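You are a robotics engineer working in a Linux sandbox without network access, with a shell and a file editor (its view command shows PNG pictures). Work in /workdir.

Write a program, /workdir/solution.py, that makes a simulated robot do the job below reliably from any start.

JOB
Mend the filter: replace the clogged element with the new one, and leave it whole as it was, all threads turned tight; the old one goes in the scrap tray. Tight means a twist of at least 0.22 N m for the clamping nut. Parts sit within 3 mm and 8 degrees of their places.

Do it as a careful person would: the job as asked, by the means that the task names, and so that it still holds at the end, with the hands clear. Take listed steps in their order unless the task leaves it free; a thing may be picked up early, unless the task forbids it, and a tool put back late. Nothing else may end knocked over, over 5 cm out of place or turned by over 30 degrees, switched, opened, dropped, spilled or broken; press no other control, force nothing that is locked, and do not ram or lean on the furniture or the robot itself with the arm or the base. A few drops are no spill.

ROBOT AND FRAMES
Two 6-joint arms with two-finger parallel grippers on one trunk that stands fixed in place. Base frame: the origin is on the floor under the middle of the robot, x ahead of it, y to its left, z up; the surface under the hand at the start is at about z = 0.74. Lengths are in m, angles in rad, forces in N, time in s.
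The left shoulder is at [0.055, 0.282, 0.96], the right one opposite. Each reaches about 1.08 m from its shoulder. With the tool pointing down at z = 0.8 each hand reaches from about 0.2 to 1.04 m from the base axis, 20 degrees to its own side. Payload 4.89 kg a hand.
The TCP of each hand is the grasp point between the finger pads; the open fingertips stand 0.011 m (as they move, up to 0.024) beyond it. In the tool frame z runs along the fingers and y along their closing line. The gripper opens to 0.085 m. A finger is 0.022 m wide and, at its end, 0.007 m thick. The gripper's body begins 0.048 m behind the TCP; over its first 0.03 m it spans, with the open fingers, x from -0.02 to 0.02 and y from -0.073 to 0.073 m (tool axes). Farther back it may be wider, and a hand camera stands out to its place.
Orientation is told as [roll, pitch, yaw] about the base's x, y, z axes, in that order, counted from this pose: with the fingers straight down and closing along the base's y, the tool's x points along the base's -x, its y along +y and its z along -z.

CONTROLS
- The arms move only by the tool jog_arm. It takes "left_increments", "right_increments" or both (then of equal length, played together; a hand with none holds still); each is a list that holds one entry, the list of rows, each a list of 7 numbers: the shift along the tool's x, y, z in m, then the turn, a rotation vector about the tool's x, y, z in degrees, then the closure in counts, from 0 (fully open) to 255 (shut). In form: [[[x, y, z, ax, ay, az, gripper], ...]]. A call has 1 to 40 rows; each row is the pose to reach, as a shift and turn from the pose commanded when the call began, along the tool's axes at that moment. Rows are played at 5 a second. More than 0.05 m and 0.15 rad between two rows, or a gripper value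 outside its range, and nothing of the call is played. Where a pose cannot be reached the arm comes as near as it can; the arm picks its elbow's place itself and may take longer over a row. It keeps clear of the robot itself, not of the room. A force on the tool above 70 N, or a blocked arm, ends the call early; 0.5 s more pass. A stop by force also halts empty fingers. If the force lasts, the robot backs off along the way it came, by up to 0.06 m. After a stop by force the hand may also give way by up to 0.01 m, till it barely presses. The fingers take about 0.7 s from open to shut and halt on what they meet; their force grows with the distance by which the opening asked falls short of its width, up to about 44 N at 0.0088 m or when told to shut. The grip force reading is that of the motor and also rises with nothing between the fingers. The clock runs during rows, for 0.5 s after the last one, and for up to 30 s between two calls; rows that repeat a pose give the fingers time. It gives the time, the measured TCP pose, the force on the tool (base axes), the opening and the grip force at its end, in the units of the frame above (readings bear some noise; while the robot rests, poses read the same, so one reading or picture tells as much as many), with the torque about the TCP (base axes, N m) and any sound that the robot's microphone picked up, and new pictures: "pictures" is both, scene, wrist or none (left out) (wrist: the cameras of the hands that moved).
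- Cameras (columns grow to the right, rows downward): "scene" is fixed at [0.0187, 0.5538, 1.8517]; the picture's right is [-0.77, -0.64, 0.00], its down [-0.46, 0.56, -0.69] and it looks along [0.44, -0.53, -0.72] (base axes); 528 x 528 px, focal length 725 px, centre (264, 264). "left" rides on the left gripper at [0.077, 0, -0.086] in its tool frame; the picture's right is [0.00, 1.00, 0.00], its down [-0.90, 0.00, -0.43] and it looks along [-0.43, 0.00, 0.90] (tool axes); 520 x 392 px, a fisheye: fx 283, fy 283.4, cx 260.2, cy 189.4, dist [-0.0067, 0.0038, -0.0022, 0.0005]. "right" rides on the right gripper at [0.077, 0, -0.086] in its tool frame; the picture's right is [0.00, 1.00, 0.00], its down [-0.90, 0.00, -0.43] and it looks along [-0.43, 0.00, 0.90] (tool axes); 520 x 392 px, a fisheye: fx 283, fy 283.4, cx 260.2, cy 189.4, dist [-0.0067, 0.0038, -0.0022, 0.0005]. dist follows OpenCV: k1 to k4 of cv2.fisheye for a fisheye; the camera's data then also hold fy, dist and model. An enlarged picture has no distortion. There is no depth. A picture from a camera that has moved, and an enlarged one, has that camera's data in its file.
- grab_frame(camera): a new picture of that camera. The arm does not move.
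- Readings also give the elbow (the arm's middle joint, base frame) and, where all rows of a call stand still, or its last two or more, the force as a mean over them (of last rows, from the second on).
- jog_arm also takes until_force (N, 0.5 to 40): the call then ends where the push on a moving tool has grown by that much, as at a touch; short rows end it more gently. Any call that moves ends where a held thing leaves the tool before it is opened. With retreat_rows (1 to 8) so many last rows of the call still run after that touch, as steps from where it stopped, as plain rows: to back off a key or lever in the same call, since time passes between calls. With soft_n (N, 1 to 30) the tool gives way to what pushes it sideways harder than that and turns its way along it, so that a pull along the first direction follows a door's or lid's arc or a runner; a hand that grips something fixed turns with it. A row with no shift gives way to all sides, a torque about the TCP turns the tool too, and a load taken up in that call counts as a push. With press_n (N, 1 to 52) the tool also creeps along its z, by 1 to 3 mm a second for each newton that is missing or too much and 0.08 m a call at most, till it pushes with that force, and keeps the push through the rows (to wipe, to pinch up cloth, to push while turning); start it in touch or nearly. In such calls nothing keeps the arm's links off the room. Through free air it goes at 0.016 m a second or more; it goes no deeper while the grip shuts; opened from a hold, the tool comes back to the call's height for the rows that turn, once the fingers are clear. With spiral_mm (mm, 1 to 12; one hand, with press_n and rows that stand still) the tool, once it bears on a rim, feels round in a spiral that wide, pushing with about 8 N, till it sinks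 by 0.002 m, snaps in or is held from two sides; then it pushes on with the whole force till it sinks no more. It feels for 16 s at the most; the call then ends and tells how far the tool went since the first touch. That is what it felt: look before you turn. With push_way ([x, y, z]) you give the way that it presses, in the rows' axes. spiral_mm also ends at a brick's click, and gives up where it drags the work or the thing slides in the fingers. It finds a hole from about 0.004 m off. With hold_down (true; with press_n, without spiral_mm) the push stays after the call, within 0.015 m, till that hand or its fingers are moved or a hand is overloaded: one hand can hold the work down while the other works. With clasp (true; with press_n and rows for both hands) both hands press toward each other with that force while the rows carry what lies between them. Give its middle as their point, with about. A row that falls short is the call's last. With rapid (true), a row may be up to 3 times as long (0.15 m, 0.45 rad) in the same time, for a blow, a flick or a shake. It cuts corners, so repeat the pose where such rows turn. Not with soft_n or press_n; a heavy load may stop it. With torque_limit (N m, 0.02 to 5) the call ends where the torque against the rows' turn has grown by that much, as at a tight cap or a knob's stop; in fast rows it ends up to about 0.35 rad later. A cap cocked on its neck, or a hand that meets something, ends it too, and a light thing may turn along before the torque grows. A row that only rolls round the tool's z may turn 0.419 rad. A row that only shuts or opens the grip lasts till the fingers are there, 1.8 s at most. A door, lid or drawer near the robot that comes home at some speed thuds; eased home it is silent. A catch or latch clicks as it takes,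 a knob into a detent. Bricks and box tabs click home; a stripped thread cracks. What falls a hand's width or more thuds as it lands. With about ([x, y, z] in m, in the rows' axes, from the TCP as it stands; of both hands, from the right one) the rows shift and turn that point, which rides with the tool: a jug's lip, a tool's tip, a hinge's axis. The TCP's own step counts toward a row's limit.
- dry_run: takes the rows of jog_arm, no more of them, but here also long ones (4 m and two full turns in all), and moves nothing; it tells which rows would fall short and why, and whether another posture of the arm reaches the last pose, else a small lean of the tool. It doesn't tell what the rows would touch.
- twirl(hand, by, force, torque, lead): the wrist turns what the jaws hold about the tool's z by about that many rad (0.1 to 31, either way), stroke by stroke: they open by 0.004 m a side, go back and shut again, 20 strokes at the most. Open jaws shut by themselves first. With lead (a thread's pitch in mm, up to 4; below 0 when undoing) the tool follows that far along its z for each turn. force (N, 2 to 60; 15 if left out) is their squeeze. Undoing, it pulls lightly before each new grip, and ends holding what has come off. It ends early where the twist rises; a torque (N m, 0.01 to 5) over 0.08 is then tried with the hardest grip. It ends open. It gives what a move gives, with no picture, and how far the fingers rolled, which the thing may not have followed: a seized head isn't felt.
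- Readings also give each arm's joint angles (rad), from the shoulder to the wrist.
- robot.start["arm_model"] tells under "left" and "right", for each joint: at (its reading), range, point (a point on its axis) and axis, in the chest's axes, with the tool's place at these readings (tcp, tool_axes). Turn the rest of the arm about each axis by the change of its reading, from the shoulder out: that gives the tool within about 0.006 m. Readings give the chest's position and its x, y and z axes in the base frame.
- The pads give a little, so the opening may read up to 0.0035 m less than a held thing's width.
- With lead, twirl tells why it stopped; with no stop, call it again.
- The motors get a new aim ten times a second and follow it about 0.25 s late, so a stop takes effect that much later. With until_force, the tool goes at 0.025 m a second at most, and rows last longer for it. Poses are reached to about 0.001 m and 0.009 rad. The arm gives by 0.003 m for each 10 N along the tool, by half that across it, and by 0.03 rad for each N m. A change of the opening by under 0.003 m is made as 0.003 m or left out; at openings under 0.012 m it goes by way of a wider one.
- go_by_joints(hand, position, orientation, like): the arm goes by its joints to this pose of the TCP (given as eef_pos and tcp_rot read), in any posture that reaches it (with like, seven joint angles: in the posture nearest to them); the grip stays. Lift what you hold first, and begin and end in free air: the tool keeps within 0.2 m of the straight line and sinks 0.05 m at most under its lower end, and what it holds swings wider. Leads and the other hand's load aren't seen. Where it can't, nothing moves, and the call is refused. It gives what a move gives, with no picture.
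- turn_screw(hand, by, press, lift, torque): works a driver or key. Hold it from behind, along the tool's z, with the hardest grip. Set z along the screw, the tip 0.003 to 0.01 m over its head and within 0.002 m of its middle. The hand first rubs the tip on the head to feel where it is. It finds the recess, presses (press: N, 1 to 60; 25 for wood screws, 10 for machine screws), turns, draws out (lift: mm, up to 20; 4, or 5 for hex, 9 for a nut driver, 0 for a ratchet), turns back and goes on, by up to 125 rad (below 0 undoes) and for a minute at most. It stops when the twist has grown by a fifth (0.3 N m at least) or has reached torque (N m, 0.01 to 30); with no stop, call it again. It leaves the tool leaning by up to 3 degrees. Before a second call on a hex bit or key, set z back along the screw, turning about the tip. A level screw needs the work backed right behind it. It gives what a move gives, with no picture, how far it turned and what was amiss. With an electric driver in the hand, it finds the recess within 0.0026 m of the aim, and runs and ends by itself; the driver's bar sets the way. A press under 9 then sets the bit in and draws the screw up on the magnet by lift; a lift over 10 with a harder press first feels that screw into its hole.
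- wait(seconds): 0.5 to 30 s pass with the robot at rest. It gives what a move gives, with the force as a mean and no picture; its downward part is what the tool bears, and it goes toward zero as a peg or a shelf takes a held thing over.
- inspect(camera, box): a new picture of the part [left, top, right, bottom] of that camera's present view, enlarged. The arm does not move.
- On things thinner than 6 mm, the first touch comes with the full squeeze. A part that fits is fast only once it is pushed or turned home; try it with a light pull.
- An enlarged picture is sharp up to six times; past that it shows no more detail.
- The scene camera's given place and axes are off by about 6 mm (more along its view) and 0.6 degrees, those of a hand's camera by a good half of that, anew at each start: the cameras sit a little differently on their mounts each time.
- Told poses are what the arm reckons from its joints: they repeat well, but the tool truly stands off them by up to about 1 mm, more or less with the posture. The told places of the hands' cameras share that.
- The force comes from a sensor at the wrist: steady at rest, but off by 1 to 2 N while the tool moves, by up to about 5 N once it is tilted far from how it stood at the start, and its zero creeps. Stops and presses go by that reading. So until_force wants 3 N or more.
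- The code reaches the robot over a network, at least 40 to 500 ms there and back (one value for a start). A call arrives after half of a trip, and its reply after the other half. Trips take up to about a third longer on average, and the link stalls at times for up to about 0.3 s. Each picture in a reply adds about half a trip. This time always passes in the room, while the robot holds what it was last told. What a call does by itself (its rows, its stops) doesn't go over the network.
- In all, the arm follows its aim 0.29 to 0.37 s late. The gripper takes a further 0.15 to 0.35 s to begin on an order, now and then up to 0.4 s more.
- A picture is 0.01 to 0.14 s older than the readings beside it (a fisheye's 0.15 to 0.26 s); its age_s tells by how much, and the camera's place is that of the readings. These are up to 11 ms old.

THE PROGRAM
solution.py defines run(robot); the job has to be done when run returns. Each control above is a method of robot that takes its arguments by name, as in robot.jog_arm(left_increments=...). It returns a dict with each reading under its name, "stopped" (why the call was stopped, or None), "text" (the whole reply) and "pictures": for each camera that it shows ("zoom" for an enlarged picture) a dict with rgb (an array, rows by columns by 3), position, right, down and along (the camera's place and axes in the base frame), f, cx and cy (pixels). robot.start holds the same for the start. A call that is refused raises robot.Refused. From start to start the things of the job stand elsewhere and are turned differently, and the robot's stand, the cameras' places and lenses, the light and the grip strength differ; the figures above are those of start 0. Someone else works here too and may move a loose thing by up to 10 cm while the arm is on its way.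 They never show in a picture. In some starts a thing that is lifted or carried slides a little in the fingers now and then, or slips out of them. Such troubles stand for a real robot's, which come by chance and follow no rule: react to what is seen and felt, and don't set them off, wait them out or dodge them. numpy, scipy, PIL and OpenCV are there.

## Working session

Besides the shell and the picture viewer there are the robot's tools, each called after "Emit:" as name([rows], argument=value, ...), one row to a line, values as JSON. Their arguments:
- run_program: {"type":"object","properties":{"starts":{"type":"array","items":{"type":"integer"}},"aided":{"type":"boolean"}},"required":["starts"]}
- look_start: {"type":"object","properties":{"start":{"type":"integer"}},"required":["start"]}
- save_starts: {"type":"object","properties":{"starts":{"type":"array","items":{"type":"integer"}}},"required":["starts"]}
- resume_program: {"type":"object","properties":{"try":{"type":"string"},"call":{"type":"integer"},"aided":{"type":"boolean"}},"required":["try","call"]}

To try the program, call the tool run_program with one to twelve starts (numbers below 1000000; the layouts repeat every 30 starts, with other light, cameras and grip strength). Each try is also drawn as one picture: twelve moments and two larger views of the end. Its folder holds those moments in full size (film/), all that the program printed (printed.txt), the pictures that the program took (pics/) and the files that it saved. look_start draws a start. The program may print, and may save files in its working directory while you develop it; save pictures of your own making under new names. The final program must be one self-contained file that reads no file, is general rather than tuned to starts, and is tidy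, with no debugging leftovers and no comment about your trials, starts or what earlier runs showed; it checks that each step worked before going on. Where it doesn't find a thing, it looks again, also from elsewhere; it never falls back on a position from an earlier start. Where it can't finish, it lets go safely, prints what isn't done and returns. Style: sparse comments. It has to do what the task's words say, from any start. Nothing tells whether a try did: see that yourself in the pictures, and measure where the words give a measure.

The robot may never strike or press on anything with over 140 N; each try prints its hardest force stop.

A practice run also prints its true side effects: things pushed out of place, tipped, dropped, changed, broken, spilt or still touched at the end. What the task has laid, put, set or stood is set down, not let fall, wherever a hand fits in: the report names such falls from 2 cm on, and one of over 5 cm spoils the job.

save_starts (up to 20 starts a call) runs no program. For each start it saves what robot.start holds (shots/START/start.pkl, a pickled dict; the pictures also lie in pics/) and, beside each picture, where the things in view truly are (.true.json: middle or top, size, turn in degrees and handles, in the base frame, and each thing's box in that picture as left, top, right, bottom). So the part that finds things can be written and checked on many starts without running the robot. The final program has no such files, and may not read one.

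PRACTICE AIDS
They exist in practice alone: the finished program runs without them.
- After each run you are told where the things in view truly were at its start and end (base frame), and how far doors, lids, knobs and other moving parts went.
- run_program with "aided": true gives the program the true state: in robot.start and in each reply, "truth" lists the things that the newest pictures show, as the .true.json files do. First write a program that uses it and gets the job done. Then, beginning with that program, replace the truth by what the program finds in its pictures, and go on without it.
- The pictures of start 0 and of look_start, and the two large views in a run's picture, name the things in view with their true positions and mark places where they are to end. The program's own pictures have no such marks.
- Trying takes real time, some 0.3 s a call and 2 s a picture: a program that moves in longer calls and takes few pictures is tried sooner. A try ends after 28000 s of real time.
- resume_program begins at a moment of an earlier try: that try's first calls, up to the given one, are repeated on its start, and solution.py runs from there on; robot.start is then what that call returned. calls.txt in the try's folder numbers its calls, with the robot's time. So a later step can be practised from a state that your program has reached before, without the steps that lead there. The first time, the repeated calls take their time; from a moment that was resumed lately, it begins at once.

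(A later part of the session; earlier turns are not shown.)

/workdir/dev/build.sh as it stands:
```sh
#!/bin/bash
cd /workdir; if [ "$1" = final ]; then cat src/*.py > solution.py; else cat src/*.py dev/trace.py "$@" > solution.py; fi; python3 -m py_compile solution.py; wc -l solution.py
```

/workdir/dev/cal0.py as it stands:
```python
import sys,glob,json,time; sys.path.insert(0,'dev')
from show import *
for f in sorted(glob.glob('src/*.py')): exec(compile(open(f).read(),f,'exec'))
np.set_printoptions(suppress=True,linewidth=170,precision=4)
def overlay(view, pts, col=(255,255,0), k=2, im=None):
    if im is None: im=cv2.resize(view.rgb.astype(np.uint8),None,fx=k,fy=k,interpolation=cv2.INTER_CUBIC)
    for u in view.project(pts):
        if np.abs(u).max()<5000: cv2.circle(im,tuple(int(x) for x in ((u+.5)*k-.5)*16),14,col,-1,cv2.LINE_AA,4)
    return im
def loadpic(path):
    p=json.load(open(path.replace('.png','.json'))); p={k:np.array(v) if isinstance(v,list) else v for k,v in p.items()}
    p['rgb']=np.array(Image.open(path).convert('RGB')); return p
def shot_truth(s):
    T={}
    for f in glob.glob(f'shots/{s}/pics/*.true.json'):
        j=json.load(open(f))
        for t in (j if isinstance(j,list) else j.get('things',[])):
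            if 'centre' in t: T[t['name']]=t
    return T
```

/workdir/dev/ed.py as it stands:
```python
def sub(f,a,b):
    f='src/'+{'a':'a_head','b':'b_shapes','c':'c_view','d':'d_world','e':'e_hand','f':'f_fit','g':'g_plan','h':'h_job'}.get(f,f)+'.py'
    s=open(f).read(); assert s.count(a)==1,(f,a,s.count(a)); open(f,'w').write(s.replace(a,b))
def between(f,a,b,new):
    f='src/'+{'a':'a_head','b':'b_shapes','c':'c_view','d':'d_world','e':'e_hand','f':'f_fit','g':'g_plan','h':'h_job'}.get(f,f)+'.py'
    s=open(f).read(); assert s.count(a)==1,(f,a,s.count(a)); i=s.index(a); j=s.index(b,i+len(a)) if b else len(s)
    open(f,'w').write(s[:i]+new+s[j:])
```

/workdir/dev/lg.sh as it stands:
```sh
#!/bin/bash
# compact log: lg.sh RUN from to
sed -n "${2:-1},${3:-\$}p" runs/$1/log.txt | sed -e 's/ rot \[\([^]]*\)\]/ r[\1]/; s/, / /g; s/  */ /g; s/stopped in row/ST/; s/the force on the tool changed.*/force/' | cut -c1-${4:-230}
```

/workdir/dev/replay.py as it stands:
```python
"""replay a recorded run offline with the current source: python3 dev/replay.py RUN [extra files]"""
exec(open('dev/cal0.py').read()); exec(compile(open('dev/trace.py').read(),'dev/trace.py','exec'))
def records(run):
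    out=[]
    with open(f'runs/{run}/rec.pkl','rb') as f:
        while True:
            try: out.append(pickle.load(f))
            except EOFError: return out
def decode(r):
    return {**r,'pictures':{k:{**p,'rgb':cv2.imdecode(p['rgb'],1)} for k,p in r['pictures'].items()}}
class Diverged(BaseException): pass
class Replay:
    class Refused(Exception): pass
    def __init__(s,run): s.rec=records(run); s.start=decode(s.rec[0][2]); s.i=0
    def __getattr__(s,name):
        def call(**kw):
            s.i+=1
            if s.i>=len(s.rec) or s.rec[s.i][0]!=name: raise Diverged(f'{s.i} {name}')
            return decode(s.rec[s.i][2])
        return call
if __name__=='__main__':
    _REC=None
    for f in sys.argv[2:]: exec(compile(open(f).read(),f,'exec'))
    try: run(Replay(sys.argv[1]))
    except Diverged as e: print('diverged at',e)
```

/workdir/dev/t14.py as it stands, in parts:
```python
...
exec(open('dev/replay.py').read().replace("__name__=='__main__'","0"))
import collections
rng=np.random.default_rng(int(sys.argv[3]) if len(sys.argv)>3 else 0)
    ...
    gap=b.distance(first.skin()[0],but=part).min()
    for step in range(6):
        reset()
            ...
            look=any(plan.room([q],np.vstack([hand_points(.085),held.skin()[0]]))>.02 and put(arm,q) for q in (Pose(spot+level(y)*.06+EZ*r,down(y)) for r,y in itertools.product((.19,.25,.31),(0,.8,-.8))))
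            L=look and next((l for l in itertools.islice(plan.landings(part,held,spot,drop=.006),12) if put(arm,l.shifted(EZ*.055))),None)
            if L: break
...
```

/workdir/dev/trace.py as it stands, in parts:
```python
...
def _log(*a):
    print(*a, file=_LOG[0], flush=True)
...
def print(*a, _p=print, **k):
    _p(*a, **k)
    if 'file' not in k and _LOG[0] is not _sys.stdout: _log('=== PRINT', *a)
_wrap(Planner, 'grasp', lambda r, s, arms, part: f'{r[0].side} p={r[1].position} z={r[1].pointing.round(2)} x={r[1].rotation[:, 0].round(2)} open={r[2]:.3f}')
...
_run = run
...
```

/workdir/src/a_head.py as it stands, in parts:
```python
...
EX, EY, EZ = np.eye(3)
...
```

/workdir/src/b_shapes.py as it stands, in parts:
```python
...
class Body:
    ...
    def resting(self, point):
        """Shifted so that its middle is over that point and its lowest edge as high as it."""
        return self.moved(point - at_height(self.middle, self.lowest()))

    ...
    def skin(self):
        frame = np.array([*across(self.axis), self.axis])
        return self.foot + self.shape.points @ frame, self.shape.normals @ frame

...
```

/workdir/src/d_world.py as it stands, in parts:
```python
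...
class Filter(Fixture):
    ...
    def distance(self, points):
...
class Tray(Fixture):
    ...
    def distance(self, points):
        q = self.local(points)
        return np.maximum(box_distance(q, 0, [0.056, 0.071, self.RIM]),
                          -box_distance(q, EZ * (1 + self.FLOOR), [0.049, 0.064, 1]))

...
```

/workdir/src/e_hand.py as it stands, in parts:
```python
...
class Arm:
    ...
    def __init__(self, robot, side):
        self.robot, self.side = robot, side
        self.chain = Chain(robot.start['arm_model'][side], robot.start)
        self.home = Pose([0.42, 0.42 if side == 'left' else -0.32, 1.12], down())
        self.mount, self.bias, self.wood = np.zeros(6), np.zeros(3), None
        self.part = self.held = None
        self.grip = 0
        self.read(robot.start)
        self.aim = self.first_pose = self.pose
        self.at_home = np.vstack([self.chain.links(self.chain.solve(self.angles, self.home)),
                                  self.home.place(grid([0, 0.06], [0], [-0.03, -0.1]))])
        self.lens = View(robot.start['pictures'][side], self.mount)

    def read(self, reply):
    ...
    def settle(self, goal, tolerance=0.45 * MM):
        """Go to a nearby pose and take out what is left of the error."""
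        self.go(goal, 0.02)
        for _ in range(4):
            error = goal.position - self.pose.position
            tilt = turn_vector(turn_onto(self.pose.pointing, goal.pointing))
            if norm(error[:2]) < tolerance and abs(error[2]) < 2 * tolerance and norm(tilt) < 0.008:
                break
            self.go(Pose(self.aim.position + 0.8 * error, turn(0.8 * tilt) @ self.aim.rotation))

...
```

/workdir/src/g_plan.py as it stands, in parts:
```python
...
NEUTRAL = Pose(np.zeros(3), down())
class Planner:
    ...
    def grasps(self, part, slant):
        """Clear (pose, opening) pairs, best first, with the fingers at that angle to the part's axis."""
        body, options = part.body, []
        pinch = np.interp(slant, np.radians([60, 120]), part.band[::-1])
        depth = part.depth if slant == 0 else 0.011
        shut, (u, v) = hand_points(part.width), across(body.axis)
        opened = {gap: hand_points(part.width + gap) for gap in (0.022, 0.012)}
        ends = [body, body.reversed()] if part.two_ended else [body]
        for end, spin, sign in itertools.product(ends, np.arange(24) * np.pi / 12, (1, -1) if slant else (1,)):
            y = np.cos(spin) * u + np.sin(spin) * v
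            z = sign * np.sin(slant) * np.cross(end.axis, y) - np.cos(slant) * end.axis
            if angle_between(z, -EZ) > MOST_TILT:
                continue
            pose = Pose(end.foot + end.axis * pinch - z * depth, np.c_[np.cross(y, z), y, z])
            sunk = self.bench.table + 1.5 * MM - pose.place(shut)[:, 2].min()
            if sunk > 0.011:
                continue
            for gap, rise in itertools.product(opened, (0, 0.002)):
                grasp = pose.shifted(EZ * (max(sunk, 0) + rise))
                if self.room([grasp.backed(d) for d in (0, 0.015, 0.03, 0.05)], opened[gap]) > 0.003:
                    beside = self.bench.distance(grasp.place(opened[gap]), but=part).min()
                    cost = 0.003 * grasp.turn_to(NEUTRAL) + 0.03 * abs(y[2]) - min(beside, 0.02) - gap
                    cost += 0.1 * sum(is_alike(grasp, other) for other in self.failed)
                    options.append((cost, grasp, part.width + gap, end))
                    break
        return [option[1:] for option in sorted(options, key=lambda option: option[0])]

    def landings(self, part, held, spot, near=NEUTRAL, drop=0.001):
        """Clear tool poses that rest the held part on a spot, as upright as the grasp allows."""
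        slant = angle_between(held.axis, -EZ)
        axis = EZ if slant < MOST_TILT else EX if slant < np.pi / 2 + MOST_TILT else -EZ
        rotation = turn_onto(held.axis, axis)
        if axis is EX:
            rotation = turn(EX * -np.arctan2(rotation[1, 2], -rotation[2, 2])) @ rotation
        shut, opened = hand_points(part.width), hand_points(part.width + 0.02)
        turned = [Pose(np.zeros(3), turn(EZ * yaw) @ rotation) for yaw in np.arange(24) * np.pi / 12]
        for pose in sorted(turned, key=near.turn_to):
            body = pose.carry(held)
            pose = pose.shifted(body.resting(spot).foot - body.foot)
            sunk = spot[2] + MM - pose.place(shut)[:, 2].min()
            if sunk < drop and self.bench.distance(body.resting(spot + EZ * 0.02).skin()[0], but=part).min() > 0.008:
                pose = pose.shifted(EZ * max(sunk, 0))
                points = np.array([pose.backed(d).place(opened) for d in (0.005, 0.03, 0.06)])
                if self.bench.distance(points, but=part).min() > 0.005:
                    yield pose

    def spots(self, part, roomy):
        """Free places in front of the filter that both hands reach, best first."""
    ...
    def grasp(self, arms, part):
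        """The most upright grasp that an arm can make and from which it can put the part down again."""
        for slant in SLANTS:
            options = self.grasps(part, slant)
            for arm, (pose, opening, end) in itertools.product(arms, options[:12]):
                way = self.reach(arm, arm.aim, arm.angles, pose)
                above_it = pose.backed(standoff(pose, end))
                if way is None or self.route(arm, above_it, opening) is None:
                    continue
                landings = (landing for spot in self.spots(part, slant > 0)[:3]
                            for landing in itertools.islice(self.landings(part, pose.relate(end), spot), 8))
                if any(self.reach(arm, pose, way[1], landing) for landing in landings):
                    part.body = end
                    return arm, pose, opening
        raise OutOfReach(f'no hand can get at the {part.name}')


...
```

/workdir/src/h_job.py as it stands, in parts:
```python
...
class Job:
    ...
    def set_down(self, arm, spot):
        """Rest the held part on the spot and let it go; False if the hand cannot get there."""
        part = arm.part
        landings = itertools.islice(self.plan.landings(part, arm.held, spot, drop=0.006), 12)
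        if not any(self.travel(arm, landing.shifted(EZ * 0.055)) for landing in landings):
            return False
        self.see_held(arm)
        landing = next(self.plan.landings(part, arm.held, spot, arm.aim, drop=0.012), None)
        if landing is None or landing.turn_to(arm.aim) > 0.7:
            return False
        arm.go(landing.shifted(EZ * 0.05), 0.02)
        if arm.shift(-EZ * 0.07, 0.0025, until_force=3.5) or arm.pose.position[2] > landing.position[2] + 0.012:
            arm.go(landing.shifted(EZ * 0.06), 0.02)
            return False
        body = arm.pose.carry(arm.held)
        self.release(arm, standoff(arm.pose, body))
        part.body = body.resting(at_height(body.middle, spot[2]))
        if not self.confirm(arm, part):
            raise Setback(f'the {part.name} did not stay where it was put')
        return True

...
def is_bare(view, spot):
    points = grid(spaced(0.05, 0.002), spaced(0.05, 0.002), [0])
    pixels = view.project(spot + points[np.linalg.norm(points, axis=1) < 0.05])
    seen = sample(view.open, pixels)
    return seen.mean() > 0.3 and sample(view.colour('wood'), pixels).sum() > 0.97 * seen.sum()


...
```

```bash
cd /workdir && cat > /tmp/e.py <<'EOF'
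import sys; sys.path.insert(0,'dev')
from ed import *
sub('g',"depth = part.depth if slant == 0 else 0.011","depth = min(part.depth, 0.015) if slant else part.depth")
sub('g',"def landings(self, part, held, spot, near=NEUTRAL, drop=0.001):","def landings(self, part, held, spot, near=NEUTRAL, drop=0.009):")
sub('h',"self.plan.landings(part, arm.held, spot, drop=0.006), 12)","self.plan.landings(part, arm.held, spot, drop=0.011), 12)")
sub('h',"arm.aim, drop=0.012), None)","arm.aim, drop=0.015), None)")
s=open('dev/t14.py').read()
s=s.replace("import collections","import collections,builtins\n_log=lambda *a:None; print=builtins.print").replace('drop=.006','drop=.011').replace('range(6)','range(4)')
open('dev/t14.py','w').write(s)
EOF
python3 /tmp/e.py; (timeout 550 python3 dev/t14.py 24 nut,washer,cover > /tmp/a.txt 2>&1 &  timeout 550 python3 dev/t14.py 24 retainer,old,new > /tmp/b.txt 2>&1; wait); cat /tmp/a.txt /tmp/b.txt | cut -c1-160 | head -60
```

```text
washer 90 loop [90, 90, 90, 90] at [-0.174 -0.129] ax [ 0.97 -0.23  0.  ] gap 0.061 ox 0.595 81s
washer 90 loop [90, 90, 90, 90] at [-0.2   -0.064] ax [-0.98  0.17  0.  ] gap 0.028 ox 0.595 51s
washer 90 loop [90, 90, 90, 90] at [-0.129  0.03 ] ax [ 0.26 -0.96  0.  ] gap 0.045 ox 0.595 73s
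washer 90 loop [90, 90, 90, 90] at [-0.074 -0.003] ax [-1.    0.07  0.  ] gap 0.023 ox 0.695 67s
washer 90 loop [90, 90, 90, 90] at [-0.211  0.103] ax [1.   0.01 0.  ] gap 0.125 ox 0.595 57s
washer 90 loop [90, 90, 90, 90] at [-0.068 -0.107] ax [0.87 0.49 0.  ] gap 0.037 ox 0.595 58s
washer 90 loop [90, 90, 90, 90] at [-0.061  0.169] ax [1.   0.02 0.  ] gap 0.040 ox 0.695 73s
old 90 nograsp [] at [ 0.015 -0.138] ax [ 1.   -0.06  0.  ] gap 0.013 ox 0.645 2s
('new', 0) {'ok[0]': 13}
('new', 90) {'ok[30, 0]': 6, 'ok[45, 0]': 3, 'ok[60, 0]': 2}
('old', 0) {'ok[0]': 11}
('old', 90) {'ok[30, 0]': 6, 'ok[45, 0]': 6, 'nograsp': 1}
('retainer', 0) {'ok[0]': 5, 'ok[30, 0]': 1}
('retainer', 90) {'ok[30, 0]': 1, 'ok[90, 30, 0]': 2, 'ok[45, 0]': 1}
('retainer', 143) {'ok[120, 30, 0]': 4, 'ok[135, 30, 0]': 1, 'ok[90, 45, 0]': 1, 'ok[90, 30, 0]': 2, 'ok[150, 30, 0]': 1}
('retainer', 180) {'ok[120, 45, 0]': 3, 'ok[120, 30, 0]': 2}
```

```bash
cd /workdir && cat > /tmp/e.py <<'EOF'
import sys; sys.path.insert(0,'dev')
from ed import *
sub('g',"depth = min(part.depth, 0.015) if slant else part.depth","depth = part.depth - 0.003 * (slant > 0)")
sub('g','''            if sunk < drop and self.bench.distance(body.resting(spot + EZ * 0.02).skin()[0], but=part).min() > 0.008:
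''','''            if sunk > drop:
                return
            if self.bench.distance(body.resting(spot + EZ * 0.02).skin()[0], but=part).min() > 0.008:
''')
sub('g','''            options = self.grasps(part, slant)
''','''            options, spots = self.grasps(part, slant), self.spots(part, slant > 0)[:3]
''')
sub('g','''for spot in self.spots(part, slant > 0)[:3]
''','''for spot in spots
''')
EOF
python3 /tmp/e.py; cat > dev/stage.py <<'EOF'


# ================= staged drops (practice only)
_P_DROP = 0.75
_state = {'armed': False}
class _Dropper:
    def __init__(s, robot):
        s._r, s.start, s.Refused = robot, robot.start, robot.Refused
        s.rng = np.random.default_rng(int(np.asarray(robot.start['pictures']['left']['rgb']).sum()))
    def __getattr__(s, name):
        return getattr(s._r, name)
    def jog_arm(s, **kw):
        key = 'left_increments' if 'left_increments' in kw else 'right_increments'
        arm = getattr(s.job, key.split('_')[0]); rows = kw[key][0]
        if arm.part and _state['armed'] and rows[0][6] == 255 and 'until_force' not in kw and 'press_n' not in kw and len(rows) >= 6 and s.rng.random() < 0.8:
            _state['armed'] = False
            k = int(s.rng.integers(0, len(rows) - 3)); g = max(0, round(255 * (1 - (arm.width + 0.008) / 0.085)))
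            rows = [r[:6] + [g if i >= k else 255] for i, r in enumerate(rows[:k + 4])]
            s._r.jog_arm(**{key: [rows]})
            r = dict(s._r.jog_arm(**{key: [[[0.0] * 6 + [255]] * 4]}))
            r['stopped'] = 'the held thing left the tool'
            _log('=== STAGED DROP', arm.part.name, r[key.split('_')[0] + '_eef_pos'])
            return r
        return s._r.jog_arm(**kw)
_bring = Job.bring
def _bring2(self, part, deliver, goal):
    _state['armed'] = self.robot.rng.random() < _P_DROP
    return _bring(self, part, deliver, goal)
Job.bring = _bring2
_init = Job.__init__
def _init2(self, robot):
    _init(self, robot); robot.job = self
Job.__init__ = _init2
def _main(robot):
    _run(_Dropper(robot))
EOF
python3 - <<'EOF'
s=open('/workdir/dev/trace.py').read()
s=s.replace("    _p(*a, **k)\n","    if 'file' in k or 'slipped' not in a[0] or '_Dropper' not in globals(): _p(*a, **k)\n")
open('/workdir/dev/trace.py','w').write(s)
EOF
timeout 300 python3 dev/t14.py 16 washer,nut,cover | cut -c1-150; dev/build.sh dev/stage.py
```

```text
washer 90 nograsp [] at [-0.192 -0.046] ax [-0.16 -0.99  0.  ] gap 0.012 ox 0.645 2s
('cover', 0) {'ok[0]': 8}
('cover', 90) {'ok[30, 0]': 2}
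('cover', 180) {'ok[120, 30, 0]': 5, 'ok[120, 45, 0]': 1}
('nut', 0) {'ok[0]': 4}
('nut', 50) {'ok[30, 0]': 1, 'ok[0]': 1}
('nut', 90) {'ok[90, 30, 0]': 1, 'ok[45, 0]': 1, 'ok[30, 0]': 3}
('nut', 180) {'ok[120, 60, 0]': 5}
('washer', 0) {'ok[0]': 5, 'ok[30, 0]': 1}
('washer', 90) {'ok[30, 0]': 9, 'nograsp': 1}
1590 solution.py
```

Emit:
run_program(starts=[1,3,5,9,10,23], aided=true)

```text
start 1: the program ran to its end; ended at 861 s after 339 calls; force stops 0; side effects: gf bowl was dropped, not set down; gf retainer was dropped, not set down; picture: runs/025_start1/film.png
truly, at the start (base frame, m): new element middle [0.523, 0.095, 0.772], turned 150.0 degrees; filter cover middle [0.595, 0.04, 0.829], turned -90.0 degrees; sealing washer middle [0.595, 0.04, 0.88], turned -90.0 degrees; clamping nut middle [0.595, 0.04, 0.897], turned -90.0 degrees; scrap tray top [0.625, -0.2, 0.744], turned -90.0 degrees; leaflet middle [0.779, 0.124, 0.873], turned -83.0 degrees; scrap tray middle [0.625, -0.2, 0.757], turned -90.0 degrees
truly, at the end (base frame, m): new element middle [0.503, 0.164, 0.756], turned -169.0 degrees; element retainer middle [0.38, 0.186, 0.751], turned 94.0 degrees; filter cover middle [0.344, 0.019, 0.787], turned 141.0 degrees; sealing washer middle [0.385, -0.079, 0.744], turned 52.0 degrees; clamping nut middle [0.445, 0.001, 0.752], turned 92.0 degrees; clogged element middle [0.596, 0.04, 0.82], turned -90.0 degrees; scrap tray top [0.626, -0.203, 0.744], turned -89.0 degrees; round coil middle [0.555, 0.629, 0.758], turned -90.0 degrees; scrap tray middle [0.626, -0.203, 0.757], turned -89.0 degrees
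Trying again: the right arm was held up: it fell short.
Trying again: the right arm was held up: it fell short.
Trying again: the right arm was held up: it fell short.
Trying again: the right arm was held up: it fell short.
Trying again: the right arm was held up: it fell short.
Trying again: the right arm was held up: it fell short.
Trying again: the right arm was held up: it fell short.
Trying again: the right arm was held up: it fell short.
Trying again: the right arm was held up: it fell short.
Trying again: the right arm was held up: it fell short.
Trying again: the right arm was held up: it fell short.
Not done: the retainer could not be brought to its place.

start 3: the program ran to its end; ended at 775 s after 256 calls; force stops 0; side effects: none; picture: runs/025_start3/film.png
truly, at the start (base frame, m): new element middle [0.631, 0.174, 0.772], turned -177.0 degrees; filter cover middle [0.695, 0.04, 0.829], turned -90.0 degrees; clamping nut middle [0.695, 0.04, 0.897], turned -90.0 degrees; scrap tray top [0.725, -0.2, 0.744], turned -90.0 degrees
truly, at the end (base frame, m): new element middle [0.631, 0.174, 0.772], turned -177.0 degrees; element retainer middle [0.695, 0.04, 0.857], turned -90.0 degrees; filter cover middle [0.505, -0.082, 0.766], turned 91.0 degrees; sealing washer middle [0.503, 0.09, 0.744], turned -109.0 degrees; clamping nut middle [0.546, -0.001, 0.752], turned -93.0 degrees; clogged element middle [0.695, 0.04, 0.82], turned -90.0 degrees; scrap tray top [0.725, -0.2, 0.744], turned -90.0 degrees
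Not done: there is no free place for the cover.

start 5: the program ran to its end; ended at 1844 s after 594 calls; force stops 0; side effects: gf retainer was dropped, not set down; gf bowl was dropped, not set down; picture: runs/025_start5/film.png
truly, at the start (base frame, m): new element middle [0.608, 0.128, 0.772], turned 128.0 degrees; filter cover middle [0.645, -0.01, 0.829], turned -90.0 degrees; sealing washer middle [0.645, -0.01, 0.88], turned -90.0 degrees; clamping nut middle [0.645, -0.01, 0.897], turned -90.0 degrees; scrap tray top [0.675, -0.25, 0.744], turned -90.0 degrees; scrap tray middle [0.675, -0.25, 0.757], turned -90.0 degrees
truly, at the end (base frame, m): new element middle [0.645, -0.01, 0.82], turned 127.0 degrees; element retainer middle [0.645, -0.01, 0.857], turned -86.0 degrees; filter cover middle [0.645, -0.01, 0.829], turned -156.0 degrees; sealing washer middle [0.645, -0.01, 0.88], turned -95.0 degrees; clamping nut middle [0.645, -0.01, 0.897], turned -121.0 degrees; clogged element middle [0.678, -0.252, 0.776], turned -89.0 degrees; scrap tray top [0.675, -0.25, 0.744], turned -90.0 degrees; round coil middle [0.605, 0.579, 0.758], turned -90.0 degrees
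Trying again: the fingers did not get the clamping nut.
The filter is mended.

start 9: the program ran to its end; ended at 525 s after 165 calls; force stops 5, the hardest at 70 N; side effects: none; picture: runs/025_start9/film.png
truly, at the start (base frame, m): new element middle [0.492, 0.047, 0.772], turned -67.0 degrees; filter cover middle [0.595, -0.06, 0.829], turned -90.0 degrees; sealing washer middle [0.595, -0.06, 0.88], turned -90.0 degrees; clamping nut middle [0.595, -0.06, 0.897], turned -90.0 degrees; scrap tray top [0.625, -0.3, 0.744], turned -90.0 degrees; scrap tray middle [0.625, -0.3, 0.757], turned -90.0 degrees
truly, at the end (base frame, m): new element middle [0.492, 0.047, 0.772], turned -67.0 degrees; filter cover middle [0.595, -0.06, 0.829], turned -90.0 degrees; sealing washer middle [0.595, -0.06, 0.88], turned -90.0 degrees; clamping nut middle [0.407, -0.099, 0.752], turned 92.0 degrees; scrap tray top [0.625, -0.3, 0.744], turned -90.0 degrees; scrap tray middle [0.625, -0.3, 0.757], turned -90.0 degrees; leaflet middle [0.812, -0.068, 0.873], turned -84.0 degrees
Trying again: the fingers did not get the clamping nut.
Trying again: the right arm was held up: it fell short.
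Trying again: the right arm was held up: stopped in row 9 (right hand): the force on the tool passed its limit at 70 N (the readings are from after the stop) (hand on the other arm); the commanded pose is now the measured one.
Trying again: the right arm was held up: it fell short.
Trying again: the right arm was held up: it fell short.
Trying again: the right arm was held up: it fell short.
Trying again: the right arm was held up: it fell short.
Trying again: the right arm was held up: stopped in row 9 (right hand): the force on the tool passed its limit at 70 N (the readings are from after the stop) (hand on the other arm); the commanded pose is now the measured one.
Trying again: the right arm was held up: stopped in row 9 (left hand): the force on the tool passed its limit at 70 N (the readings are from after the stop) (hand on the other arm); the commanded pose is now the measured one.
Trying again: the right arm was held up: stopped in row 9 (right hand): the force on the tool passed its limit at 70 N (the readings are from after the stop); the commanded pose is now the measured one.
Trying again: the right arm was held up: stopped in row 9 (right hand): the force on the tool passed its limit at 70 N (the readings are from after the stop) (hand on the other arm); the commanded pose is now the measured one.
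Trying again: the right arm was held up: it fell short.
Trying again: the right arm was held up: it fell short.
Not done: the clamping nut could not be brought to its place.

start 10: the program ran to its end; ended at 767 s after 254 calls; force stops 0; side effects: gf bowl is still touched; picture: runs/025_start10/film.png
truly, at the start (base frame, m): new element middle [0.755, 0.26, 0.772], turned 31.0 degrees; filter cover middle [0.645, 0.04, 0.829], turned -90.0 degrees; sealing washer middle [0.645, 0.04, 0.88], turned -90.0 degrees; clamping nut middle [0.645, 0.04, 0.897], turned -90.0 degrees; scrap tray top [0.675, -0.2, 0.744], turned -90.0 degrees; scrap tray middle [0.675, -0.2, 0.757], turned -90.0 degrees; leaflet middle [0.881, -0.021, 0.873], turned -90.0 degrees
truly, at the end (base frame, m): new element middle [0.755, 0.26, 0.772], turned 31.0 degrees; element retainer middle [0.645, 0.04, 0.857], turned -90.0 degrees; filter cover middle [0.207, 0.042, 0.771], turned -89.0 degrees; sealing washer middle [0.475, 0.1, 0.744], turned -84.0 degrees; clamping nut middle [0.495, 0.0, 0.752], turned -99.0 degrees; clogged element middle [0.645, 0.04, 0.82], turned -90.0 degrees; scrap tray top [0.675, -0.2, 0.744], turned -90.0 degrees
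Not done: the cover is not to be found.

start 23: the program ran to its end; ended at 579 s after 117 calls; force stops 0; side effects: gf knob on the floor; picture: runs/025_start23/film.png
truly, at the start (base frame, m): new element middle [0.853, 0.172, 0.772], turned 141.0 degrees; filter cover middle [0.745, -0.01, 0.829], turned -90.0 degrees; sealing washer middle [0.745, -0.01, 0.88], turned -90.0 degrees; clamping nut middle [0.745, -0.01, 0.897], turned -90.0 degrees; scrap tray top [0.775, -0.25, 0.744], turned -90.0 degrees; scrap tray middle [0.775, -0.25, 0.757], turned -90.0 degrees
truly, at the end (base frame, m): new element middle [0.853, 0.172, 0.772], turned 141.0 degrees; filter cover middle [0.745, -0.01, 0.829], turned -90.0 degrees; sealing washer middle [0.745, -0.01, 0.88], turned -90.0 degrees; scrap tray top [0.775, -0.25, 0.744], turned -90.0 degrees
Not done: no hand can get at the clamping nut.
```

```bash
cd /workdir && cat > dev/hl.sh <<'EOF'
#!/bin/bash
# high-level log: hl.sh RUN [from] [to] [width]
grep -n -v '^ *[0-9]' runs/$1/log.txt | awk -F: -v a=${2:-1} -v b=${3:-99999} '$1>=a && $1<=b' | grep -v 'calibrate\|gauge\|< held\|is_bare.*True\|< examine' | sed -e 's/, / /g; s/  */ /g; s/\[ /[/g; s/ | mid.*TRUE/ TRUE/; s/ | mid[^T]*$//; s/ world:.*TRUE/ TRUE/; s/clamping //; s/sealing //; s/ \[[0-9.]*s\]//' | cut -c1-${4:-170}
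EOF
chmod +x dev/hl.sh; dev/hl.sh 025_start9 1 140; n=$(grep -n 'fell short' runs/025_start9/log.txt | head -1| cut -d: -f1);  dev/lg.sh 025_start9 $((n-8)) $((n+12)) 200
```

```text
1: > survey [0.5986 -0.0527 0.74 ] -0.02 [0.6286 -0.2942 0.74 ] 0.00 [0.7186 -0.0714 0.74 ] 0.12
30:=== find new element None
38: > fit new element mid=[0.4916 0.047 0.7716] ax=[0.002 0.007 1. ] e=0.68 c=0.36 TRUE [0.492 0.047 0.772] tilt 0 yaw -67.0
39: > find new element mid=[0.4916 0.047 0.7716] ax=[0.002 0.006 1. ]
40:=== bring nut park
41: > grasp right p=[0.595 -0.0599 0.9124] z=[-0. 0. -1.] x=[-1. 0. 0.] open=0.061
44: > fit nut mid=[0.5951 -0.0598 0.8966] ax=[-0.001 -0.002 1. ] e=0.53 c=0.73 TRUE [0.595 -0.06 0.897] tilt 0 yaw -90.0
56:=== STAGED DROP nut [0.5486 -0.0808 0.9499]
57:=== PRINT Trying again: the nut slipped out of the fingers.
60:=== find new element None
68: > fit new element mid=[0.4918 0.0472 0.7713] ax=[0.002 0.003 1. ] e=0.64 c=0.38 TRUE [0.492 0.047 0.772] tilt 0 yaw -67.0
69: > find new element mid=[0.4918 0.0472 0.7714] ax=[0. 0.002 1. ]
70:=== find nut [0.5479 -0.0809 0.9502]
75: > fit nut mid=[0.5872 -0.0618 0.9014] ax=[0.124 -0.068 0.99 ] e=0.14 c=0.00 TRUE [0.379 -0.156 0.752] tilt 180 yaw -145.0
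83: > fit nut mid=[0.3785 -0.1558 0.752 ] ax=[-0.027 -0.02 -0.999] e=0.59 c=0.67 TRUE [0.379 -0.156 0.752] tilt 180 yaw -145.0
84: > find nut mid=[0.3786 -0.1558 0.7523] ax=[-0.003 -0.005 -1. ]
85: > grasp right p=[0.3855 -0.1558 0.7622] z=[-0.87 -0. -0.5 ] x=[-0.5 0. 0.87] open=0.061
88: > fit nut mid=[0.3793 -0.156 0.7536] ax=[0. -0.001 -1. ] e=0.49 c=0.71 TRUE [0.379 -0.156 0.752] tilt 180 yaw -145.0
103: > fit nut mid=[0.4063 -0.1004 0.8128] ax=[1. 0.001 -0.017] e=0.51 c=0.15 TRUE [0.406 -0.1 0.813] tilt 90 yaw -90.0
104: > see_held nut tool: mid=[-0.0049 0.0002 0.0126] ax=[-0.865 0.005 0.502] TRUE [0.406 -0.1 0.813] tilt 90 yaw -90.0
110: > fit nut mid=[0.4054 -0.0986 0.7595] ax=[1. -0.002 0. ] e=0.52 c=0.30 TRUE [0.406 -0.098 0.759] tilt 90 yaw -90.0
111: > grasp left p=[0.4134 -0.1004 0.7725] z=[-0.5 0.23 -0.84] x=[0.87 0.13 -0.48] open=0.061
116: > fit nut mid=[0.4055 -0.0986 0.7591] ax=[1. 0.019 -0.005] e=0.58 c=0.33 TRUE [0.406 -0.098 0.759] tilt 90 yaw -90.0
130: > fit nut mid=[0.4048 -0.0989 0.8072] ax=[0.016 -0.008 1. ] e=0.55 c=0.18 TRUE [0.406 -0.099 0.808] tilt 0 yaw 92.0
131: > see_held nut tool: mid=[-0.0005 -0.0004 0.0159] ax=[0.864 0. -0.504] TRUE [0.406 -0.099 0.808] tilt 0 yaw 92.0
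137: > fit nut mid=[0.406 -0.099 0.7525] ax=[0.002 -0.002 1. ] e=0.54 c=0.31 TRUE [0.407 -0.099 0.752] tilt 0 yaw 92.0
138: > grasp right p=[0.4061 -0.099 0.7675] z=[-0. 0. -1.] x=[-1. 0. 0.] open=0.061
 106 422.7 jog_ r n=2 g=73 p [0.4073 -0.0993 0.81] r[0.0 -0.002 0.007] F [0.3 0.0 0.1] T [0.0 0.06 0.02] w 0.0592 
 107 423.9 jog_ r n=9 g=73 {'until_force': 6} p [0.4072 -0.0989 0.8068] r[0.0 -0.004 0.005] F [0.8 -0.2 -0.1] T [0.04 0.12 0.0] w 0.0592 ST 3 (right hand): force
 108 425.1 jog_ r n=3 g=73 p [0.4072 -0.0989 0.807] r[0.0 -0.002 0.005] F [0.8 -0.2 0.0] T [0.03 0.11 0.01] w 0.0592 
 109 426.6 jog_ r n=4 g=73 p [0.4071 -0.0988 0.8495] r[0.0 -0.002 0.005] F [0.6 0.2 -0.9] T [-0.02 0.08 -0.03] w 0.0592 
=== PRINT Trying again: the fingers did not get the clamping nut.
=== find new element None
 110 428.1 jog_ l n=7 g=79 p [0.4529 -0.1235 0.9035] r[-0.003 1.035 -0.522] F [-1.3 -1.6 0.7] T [0.09 -0.23 -0.32] w 0.0592 
 111 430.7 jog_ r n=11 g=0 p [0.4591 -0.0256 0.9386] r[-0.002 0.002 0.007] F [0.2 -0.7 -0.7] T [0.1 0.04 -0.01] w 0.0852 
=== PRINT Trying again: the right arm was held up: it fell short.
=== find clamping nut [ 0.406 -0.099 0.7525]
 112 432.1 jog_ l n=7 g=79 p [0.4516 -0.1225 0.915] r[-0.006 1.032 -0.523] F [-1.4 -1.5 0.7] T [0.09 -0.24 -0.32] w 0.0592 
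 113 435.1 jog_ r n=8 g=0 p [0.3613 -0.0994 1.0693] r[0.0 0.002 0.007] F [0.3 0.4 -0.1] T [-0.03 0.07 -0.02] w 0.0852 
 114 grab_frame r 
 < examine [ 0.409 -0.0989 0.7593]
 115 436.8 jog_ l n=7 g=79 p [0.4503 -0.1213 0.9262] r[-0.005 1.03 -0.523] F [-1.2 -1.2 0.6] T [0.08 -0.23 -0.28] w 0.0592 
 116 440.1 jog_ r n=9 g=0 p [0.4099 -0.0992 0.8499] r[-0.023 -0.019 -0.003] F [-0.2 -0.3 0.8] T [0.06 -0.07 0.03] w 0.0852 ST 9 (right hand): the force on the tool passed its limit at 70 N (the readin
=== PRINT Trying again: the right arm was held up: ST 9 (right hand): the force on the tool passed its limit at 70 N (the readings are from after the stop) (hand on the other arm); the commanded pose 
=== find clamping nut [ 0.406 -0.099 0.7525]
 117 441.5 jog_ l n=6 g=79 p [0.4514 -0.1207 0.931] r[0.005 1.019 -0.517] F [0.7 -1.6 -12.0] T [-0.22 -0.03 -0.37] w 0.0588 ['stops so far: 1 the hardest at 70 N']
 118 444.5 jog_ r n=9 g=0 p [0.3611 -0.0996 1.07] r[0.0 0.003 -0.002] F [0.3 0.3 -0.3] T [-0.03 0.05 0.0] w 0.0852 ['stops so far: 1 the hardest at 70 N']
 119 grab_frame r 
```

```bash
cd /workdir && dev/lg.sh 025_start9 111 146 150 | grep -v '^ *[<>]'; python3 - <<'EOF'
exec(open('dev/replay.py').read().replace("__name__=='__main__'","0"))
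import builtins; print=builtins.print
rec=records('025_start9')
for n in (100,101,102,103,104,110):
    name,kw,r=rec[n]
    if 'left_joint angles' in r: print(n,list(kw)[0],r['left_joint angles'],r['left_elbow'],r['stopped'],[l for l in r['text'].split('\n') if not l.startswith(('left','right','chest','time'))])
print(rec[0][2]['arm_model']['left']['range'])
EOF
```

```text
 81 373.4 jog_ r n=13 g=79 p [0.4216 -0.3185 1.1202] r[0.0 -0.003 0.007] F [0.5 0.0 -0.3] T [0.0 0.09 -0.01] w 0.0592 
 82 379.7 jog_ l n=24 g=73 p [0.4382 -0.0686 0.8942] r[-0.378 -0.386 -2.754] F [-0.6 -0.5 0.0] T [0.07 -0.1 -0.1] w 0.0609 
 83 381.4 jog_ l n=5 g=73 p [0.4394 -0.1107 0.8148] r[-0.3 -0.506 -2.989] F [-0.3 -0.7 0.4] T [0.08 -0.11 -0.1] w 0.0609 
 84 inspect l {'box': [210 138 339 267]} 
 85 382.7 jog_ l n=2 g=73 p [0.4404 -0.1102 0.8138] r[-0.301 -0.513 -2.972] F [-0.6 -0.7 0.6] T [0.09 -0.16 -0.11] w 0.0609 
 86 383.8 jog_ l n=2 g=73 p [0.4396 -0.1105 0.815] r[-0.3 -0.504 -2.972] F [-0.4 -0.7 0.1] T [0.1 -0.1 -0.11] w 0.0609 
 87 384.9 jog_ l n=2 g=73 p [0.4398 -0.1115 0.8137] r[-0.3 -0.504 -2.972] F [-0.4 -0.6 0.3] T [0.08 -0.11 -0.1] w 0.0609 
 88 387.7 jog_ l n=11 g=73 {'until_force': 6} p [0.4141 -0.1005 0.7717] r[-0.3 -0.504 -2.972] F [0.2 -1.1 0.6] T [0.12 -0.07 -0.12] w 0.0609 
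 89 389.6 jog_ l n=3 g=255 p [0.4136 -0.1006 0.7718] r[-0.309 -0.51 -2.969] F [-0.6 -0.5 0.1] T [0.06 -0.11 -0.1] w 0.0372 
 90 391.5 jog_ l n=2 g=255 {'until_force': 20} p [0.4136 -0.1007 0.8019] r[-0.309 -0.51 -2.969] F [-0.4 -0.5 -0.5] T [0.08 -0.06 -0.1] w 0.0372 
 91 397.5 jog_ l n=25 g=255 p [0.4621 -0.0989 0.9254] r[0.009 0.049 -0.251] F [-0.4 0.2 -0.8] T [-0.05 -0.06 0.0] w 0.0372 
 92 399.0 jog_ l n=4 g=255 p [0.4663 -0.0985 0.9292] r[0.002 0.004 0.002] F [-0.3 0.2 -0.6] T [-0.05 -0.05 -0.02] w 0.0372 
 93 grab_frame l 
 94 402.7 jog_ l n=14 g=255 p [0.417 -0.1054 0.816] r[-0.002 1.046 -0.524] F [-1.3 -0.9 0.3] T [0.03 -0.23 -0.25] w 0.0372 
 95 inspect l {'box': [196 177 352 332]} 
 96 404.1 jog_ l n=2 g=255 p [0.4179 -0.1052 0.8109] r[-0.002 1.046 -0.524] F [-1.1 -1.4 0.9] T [0.03 -0.27 -0.27] w 0.0372 
 97 409.4 jog_ l n=29 g=255 {'until_force': 3.5} p [0.418 -0.1056 0.761] r[0.0 1.046 -0.522] F [-1.2 -1.1 2.1] T [0.04 -0.29 -0.27] w 0.0372 ST 23 (le
 98 411.2 jog_ l n=3 g=79 p [0.4179 -0.1056 0.7611] r[0.0 1.046 -0.522] F [-1.4 -1.2 0.9] T [0.05 -0.25 -0.28] w 0.0592 
 99 412.7 jog_ l n=4 g=79 p [0.4556 -0.1269 0.7863] r[0.0 1.044 -0.522] F [-1.2 -1.2 0.8] T [0.05 -0.21 -0.28] w 0.0592 
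 100 inspect l {'box': [205 137 334 267]} 
 101 415.2 jog_ l n=10 g=79 p [0.4543 -0.1257 0.8851] r[-0.002 1.037 -0.522] F [-1.3 -1.4 0.9] T [0.07 -0.26 -0.32] w 0.0592 
 102 419.2 jog_ r n=13 g=73 p [0.4045 -0.0985 0.8094] r[-0.004 0.005 0.005] F [0.0 -0.9 -0.2] T [0.15 0.01 0.01] w 0.0592 
 103 inspect r {'box': [196 136 331 271]} 
 104 420.5 jog_ r n=2 g=73 p [0.4055 -0.0985 0.8095] r[-0.002 0.005 0.005] F [-0.1 -0.2 -0.1] T [0.05 -0.01 0.02] w 0.0592 
 105 421.6 jog_ r n=2 g=73 p [0.4066 -0.0993 0.8094] r[0.006 0.007 0.005] F [0.0 0.1 -0.4] T [0.0 0.0 0.01] w 0.0592 
 106 422.7 jog_ r n=2 g=73 p [0.4073 -0.0993 0.81] r[0.0 -0.002 0.007] F [0.3 0.0 0.1] T [0.0 0.06 0.02] w 0.0592 
 107 423.9 jog_ r n=9 g=73 {'until_force': 6} p [0.4072 -0.0989 0.8068] r[0.0 -0.004 0.005] F [0.8 -0.2 -0.1] T [0.04 0.12 0.0] w 0.0592 ST 3 (right h
101 left_increments [0.691, 1.386, 0.0, 0.044, 0.398, 1.424, 0.086] [0.3781, 0.1491, 1.038] None []
102 right_increments [0.691, 1.391, 0.0, 0.035, 0.391, 1.424, 0.086] [0.378, 0.148, 1.036] None []
104 right_increments [0.691, 1.391, 0.0, 0.035, 0.391, 1.424, 0.086] [0.378, 0.148, 1.036] None []
110 left_increments [0.689, 1.374, 0.0, 0.021, 0.365, 1.424, 0.086] [0.377, 0.1499, 1.0444] None []
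[[-2.96706, 2.96706], [-1.65806, 1.95477], [0.0, 0.0], [0.03491, 2.86234], [-1.15192, 4.76475], [-2.96706, 2.96706], [-3.05433, 3.05433]]
```

```bash
cd /workdir && dev/hl.sh 025_start1 40 400 150 | grep -v '=== find\|> find' | awk '!/fit new element.*TRUE \[0.523/' | head -64
```

```text
42:=== bring nut park
43: > grasp right p=[0.5952 0.0399 0.9125] z=[-0. 0. -1.] x=[-1. 0. 0.] open=0.061
46: > fit nut mid=[0.5953 0.04 0.8969] ax=[0.002 -0. 1. ] e=0.56 c=0.74 TRUE [0.595 0.04 0.897] tilt 0 yaw -90.0
65: > fit nut mid=[0.4433 -0.0001 0.8076] ax=[0.025 -0.006 1. ] e=0.41 c=0.53 TRUE [0.444 0.0 0.807] tilt 1 yaw 89.0
66: > see_held nut tool: mid=[0.0008 -0.0003 0.0151] ax=[-0.011 -0.003 -1. ] TRUE [0.444 0.0 0.807] tilt 1 yaw 89.0
72: > fit nut mid=[0.4453 0.0005 0.7524] ax=[0.001 -0.001 1. ] e=0.55 c=0.65 TRUE [0.445 0.001 0.752] tilt 0 yaw 92.0
73:=== bring washer park
74: > grasp right p=[0.5952 0.0399 0.9015] z=[-0. 0. -1.] x=[-1. 0. 0.] open=0.045
77: > fit washer mid=[0.5949 0.0397 0.8806] ax=[0.002 -0.001 1. ] e=0.67 c=1.00 TRUE [0.595 0.04 0.88] tilt 0 yaw -90.0
84:=== STAGED DROP washer [0.4842 -0.1007 0.9492]
85:=== PRINT Trying again: the washer slipped out of the fingers.
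108: > fit nut mid=[0.4448 0.0002 0.7534] ax=[0.004 0.01 1. ] e=0.66 c=0.78 TRUE [0.445 0.001 0.752] tilt 0 yaw 92.0
118: > fit washer mid=[0.3512 -0.0858 0.7451] ax=[-0.003 -0.001 1. ] e=0.72 c=0.90 TRUE [0.351 -0.085 0.744] tilt 0 yaw 51.0
120: > grasp right p=[0.3512 -0.0858 0.766 ] z=[0. 0. -1.] x=[-1. 0. -0.] open=0.045
123: > fit washer mid=[0.3514 -0.0858 0.7447] ax=[0.001 0. 1. ] e=0.77 c=0.92 TRUE [0.351 -0.085 0.744] tilt 0 yaw 51.0
137: > fit washer mid=[0.3854 -0.0799 0.7998] ax=[-0.002 -0.003 1. ] e=0.65 c=0.41 TRUE [0.385 -0.08 0.8] tilt 0 yaw 57.0
138: > see_held washer tool: mid=[-0.0004 0.0001 0.0207] ax=[-0.001 0.001 -1. ] TRUE [0.385 -0.08 0.8] tilt 0 yaw 57.0
144: > fit washer mid=[0.3855 -0.0796 0.7445] ax=[0.001 -0.001 1. ] e=0.77 c=0.87 TRUE [0.385 -0.079 0.744] tilt 0 yaw 52.0
145:=== bring cover park
146: > grasp right p=[0.5952 0.0399 0.865 ] z=[-0. 0. -1.] x=[-1. 0. 0.] open=0.075
149: > fit cover mid=[0.5952 0.0399 0.8291] ax=[0.001 -0. 1. ] e=0.81 c=0.95 TRUE [0.595 0.04 0.829] tilt 0 yaw -90.0
158:=== STAGED DROP cover [0.4036 0.019 1.0097]
159:=== PRINT Trying again: the cover slipped out of the fingers.
170: > fit cover mid=[0.4706 0.0793 0.7654] ax=[0.689 0.725 0.009] e=0.70 c=1.00 TRUE [0.47 0.079 0.766] tilt 90 yaw 136.0
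181: > fit new element mid=[0.5034 0.1642 0.7566] ax=[-0.195 0.981 0.004] e=0.54 c=0.97 TRUE [0.503 0.164 0.756] tilt 90 yaw -169.0
192: > fit nut mid=[0.445 0.0005 0.7527] ax=[0.009 0.007 1. ] e=0.63 c=0.79 TRUE [0.445 0.001 0.752] tilt 0 yaw 92.0
202: > fit washer mid=[0.3857 -0.0796 0.7448] ax=[0. -0.01 1. ] e=0.73 c=0.89 TRUE [0.385 -0.079 0.744] tilt 0 yaw 52.0
204: > grasp left p=[0.4921 0.1019 0.77 ] z=[-0.48 -0.51 -0.71] x=[-0.49 -0.52 0.7 ] open=0.075
208: > fit cover mid=[0.4707 0.0791 0.7653] ax=[0.689 0.725 0.001] e=0.74 c=1.00 TRUE [0.47 0.079 0.766] tilt 90 yaw 136.0
221: > fit cover mid=[0.3253 0.1 0.8421] ax=[0.003 0. 1. ] e=0.76 c=0.97 TRUE [0.324 0.1 0.842] tilt 0 yaw 142.0
222: > see_held cover tool: mid=[0.0185 -0.0001 0.0258] ax=[-0.707 -0.001 -0.707] TRUE [0.324 0.1 0.842] tilt 0 yaw 142.0
228: > fit cover mid=[0.325 0.099 0.7868] ax=[0.002 0.001 1. ] e=0.71 c=0.84 TRUE [0.324 0.099 0.787] tilt 0 yaw 142.0
229: > grasp right p=[0.3251 0.0991 0.8228] z=[-0. -0. -1.] x=[-1. 0. 0.] open=0.075
233: > fit cover mid=[0.3244 0.0989 0.787 ] ax=[-0. 0.001 1. ] e=0.73 c=1.00 TRUE [0.324 0.099 0.787] tilt 0 yaw 142.0
246: > fit cover mid=[0.3429 0.0187 0.8401] ax=[0. 0. 1.] e=0.82 c=1.00 TRUE [0.343 0.019 0.84] tilt 0 yaw 145.0
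247: > see_held cover tool: mid=[0.0012 -0.0002 0.0361] ax=[-0. 0. -1.] TRUE [0.343 0.019 0.84] tilt 0 yaw 145.0
253: > fit cover mid=[0.3445 0.0187 0.7874] ax=[-0. 0.003 1. ] e=0.71 c=1.00 TRUE [0.344 0.019 0.787] tilt 0 yaw 141.0
254:=== bring retainer park
255: > grasp right p=[0.5952 0.0399 0.877 ] z=[-0. 0. -1.] x=[-1. 0. 0.] open=0.054
258: > fit retainer mid=[0.5957 0.0397 0.8567] ax=[-0.001 0.002 1. ] e=0.68 c=0.93 TRUE [0.595 0.04 0.857] tilt 0 yaw -90.0
269:=== STAGED DROP retainer [0.5447 -0.0988 0.9497]
270:=== PRINT Trying again: the retainer slipped out of the fingers.
281: > fit cover mid=[0.3447 0.0187 0.7871] ax=[-0.001 0.001 1. ] e=0.77 c=0.94 TRUE [0.344 0.019 0.787] tilt 0 yaw 141.0
292: > fit new element mid=[0.5035 0.1645 0.7566] ax=[-0.196 0.981 0.004] e=0.55 c=0.98 TRUE [0.503 0.164 0.756] tilt 90 yaw -169.0
303: > fit nut mid=[0.4446 0.0007 0.7534] ax=[0.01 0.004 1. ] e=0.61 c=0.79 TRUE [0.445 0.001 0.752] tilt 0 yaw 92.0
313: > fit retainer mid=[0.5701 -0.121 0.7529] ax=[0.6 -0.012 -0.8 ] e=0.75 c=0.97 TRUE [0.57 -0.121 0.753] tilt 143 yaw -15.0
323: > fit washer mid=[0.3855 -0.0799 0.745 ] ax=[-0.007 -0.005 1. ] e=0.73 c=0.84 TRUE [0.385 -0.079 0.744] tilt 0 yaw 52.0
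325: > grasp right p=[0.5694 -0.1295 0.7767] z=[0.04 0.5 -0.87] x=[-0.81 0.52 0.26] open=0.054
328: > fit retainer mid=[0.5702 -0.1206 0.7527] ax=[0.602 -0.01 -0.799] e=0.83 c=0.97 TRUE [0.57 -0.121 0.753] tilt 143 yaw -15.0
341:=== PRINT Trying again: the right arm was held up: it fell short.
346:=== PRINT Trying again: the right arm was held up: it fell short.
351:=== PRINT Trying again: the right arm was held up: it fell short.
356:=== PRINT Trying again: the right arm was held up: it fell short.
361:=== PRINT Trying again: the right arm was held up: it fell short.
366:=== PRINT Trying again: the right arm was held up: it fell short.
371:=== PRINT Trying again: the right arm was held up: it fell short.
376:=== PRINT Trying again: the right arm was held up: it fell short.
381:=== PRINT Trying again: the retainer slipped out of the fingers.
392: > fit cover mid=[0.3444 0.0188 0.7872] ax=[-0. 0.001 1. ] e=0.77 c=0.96 TRUE [0.344 0.019 0.787] tilt 0 yaw 141.0
```

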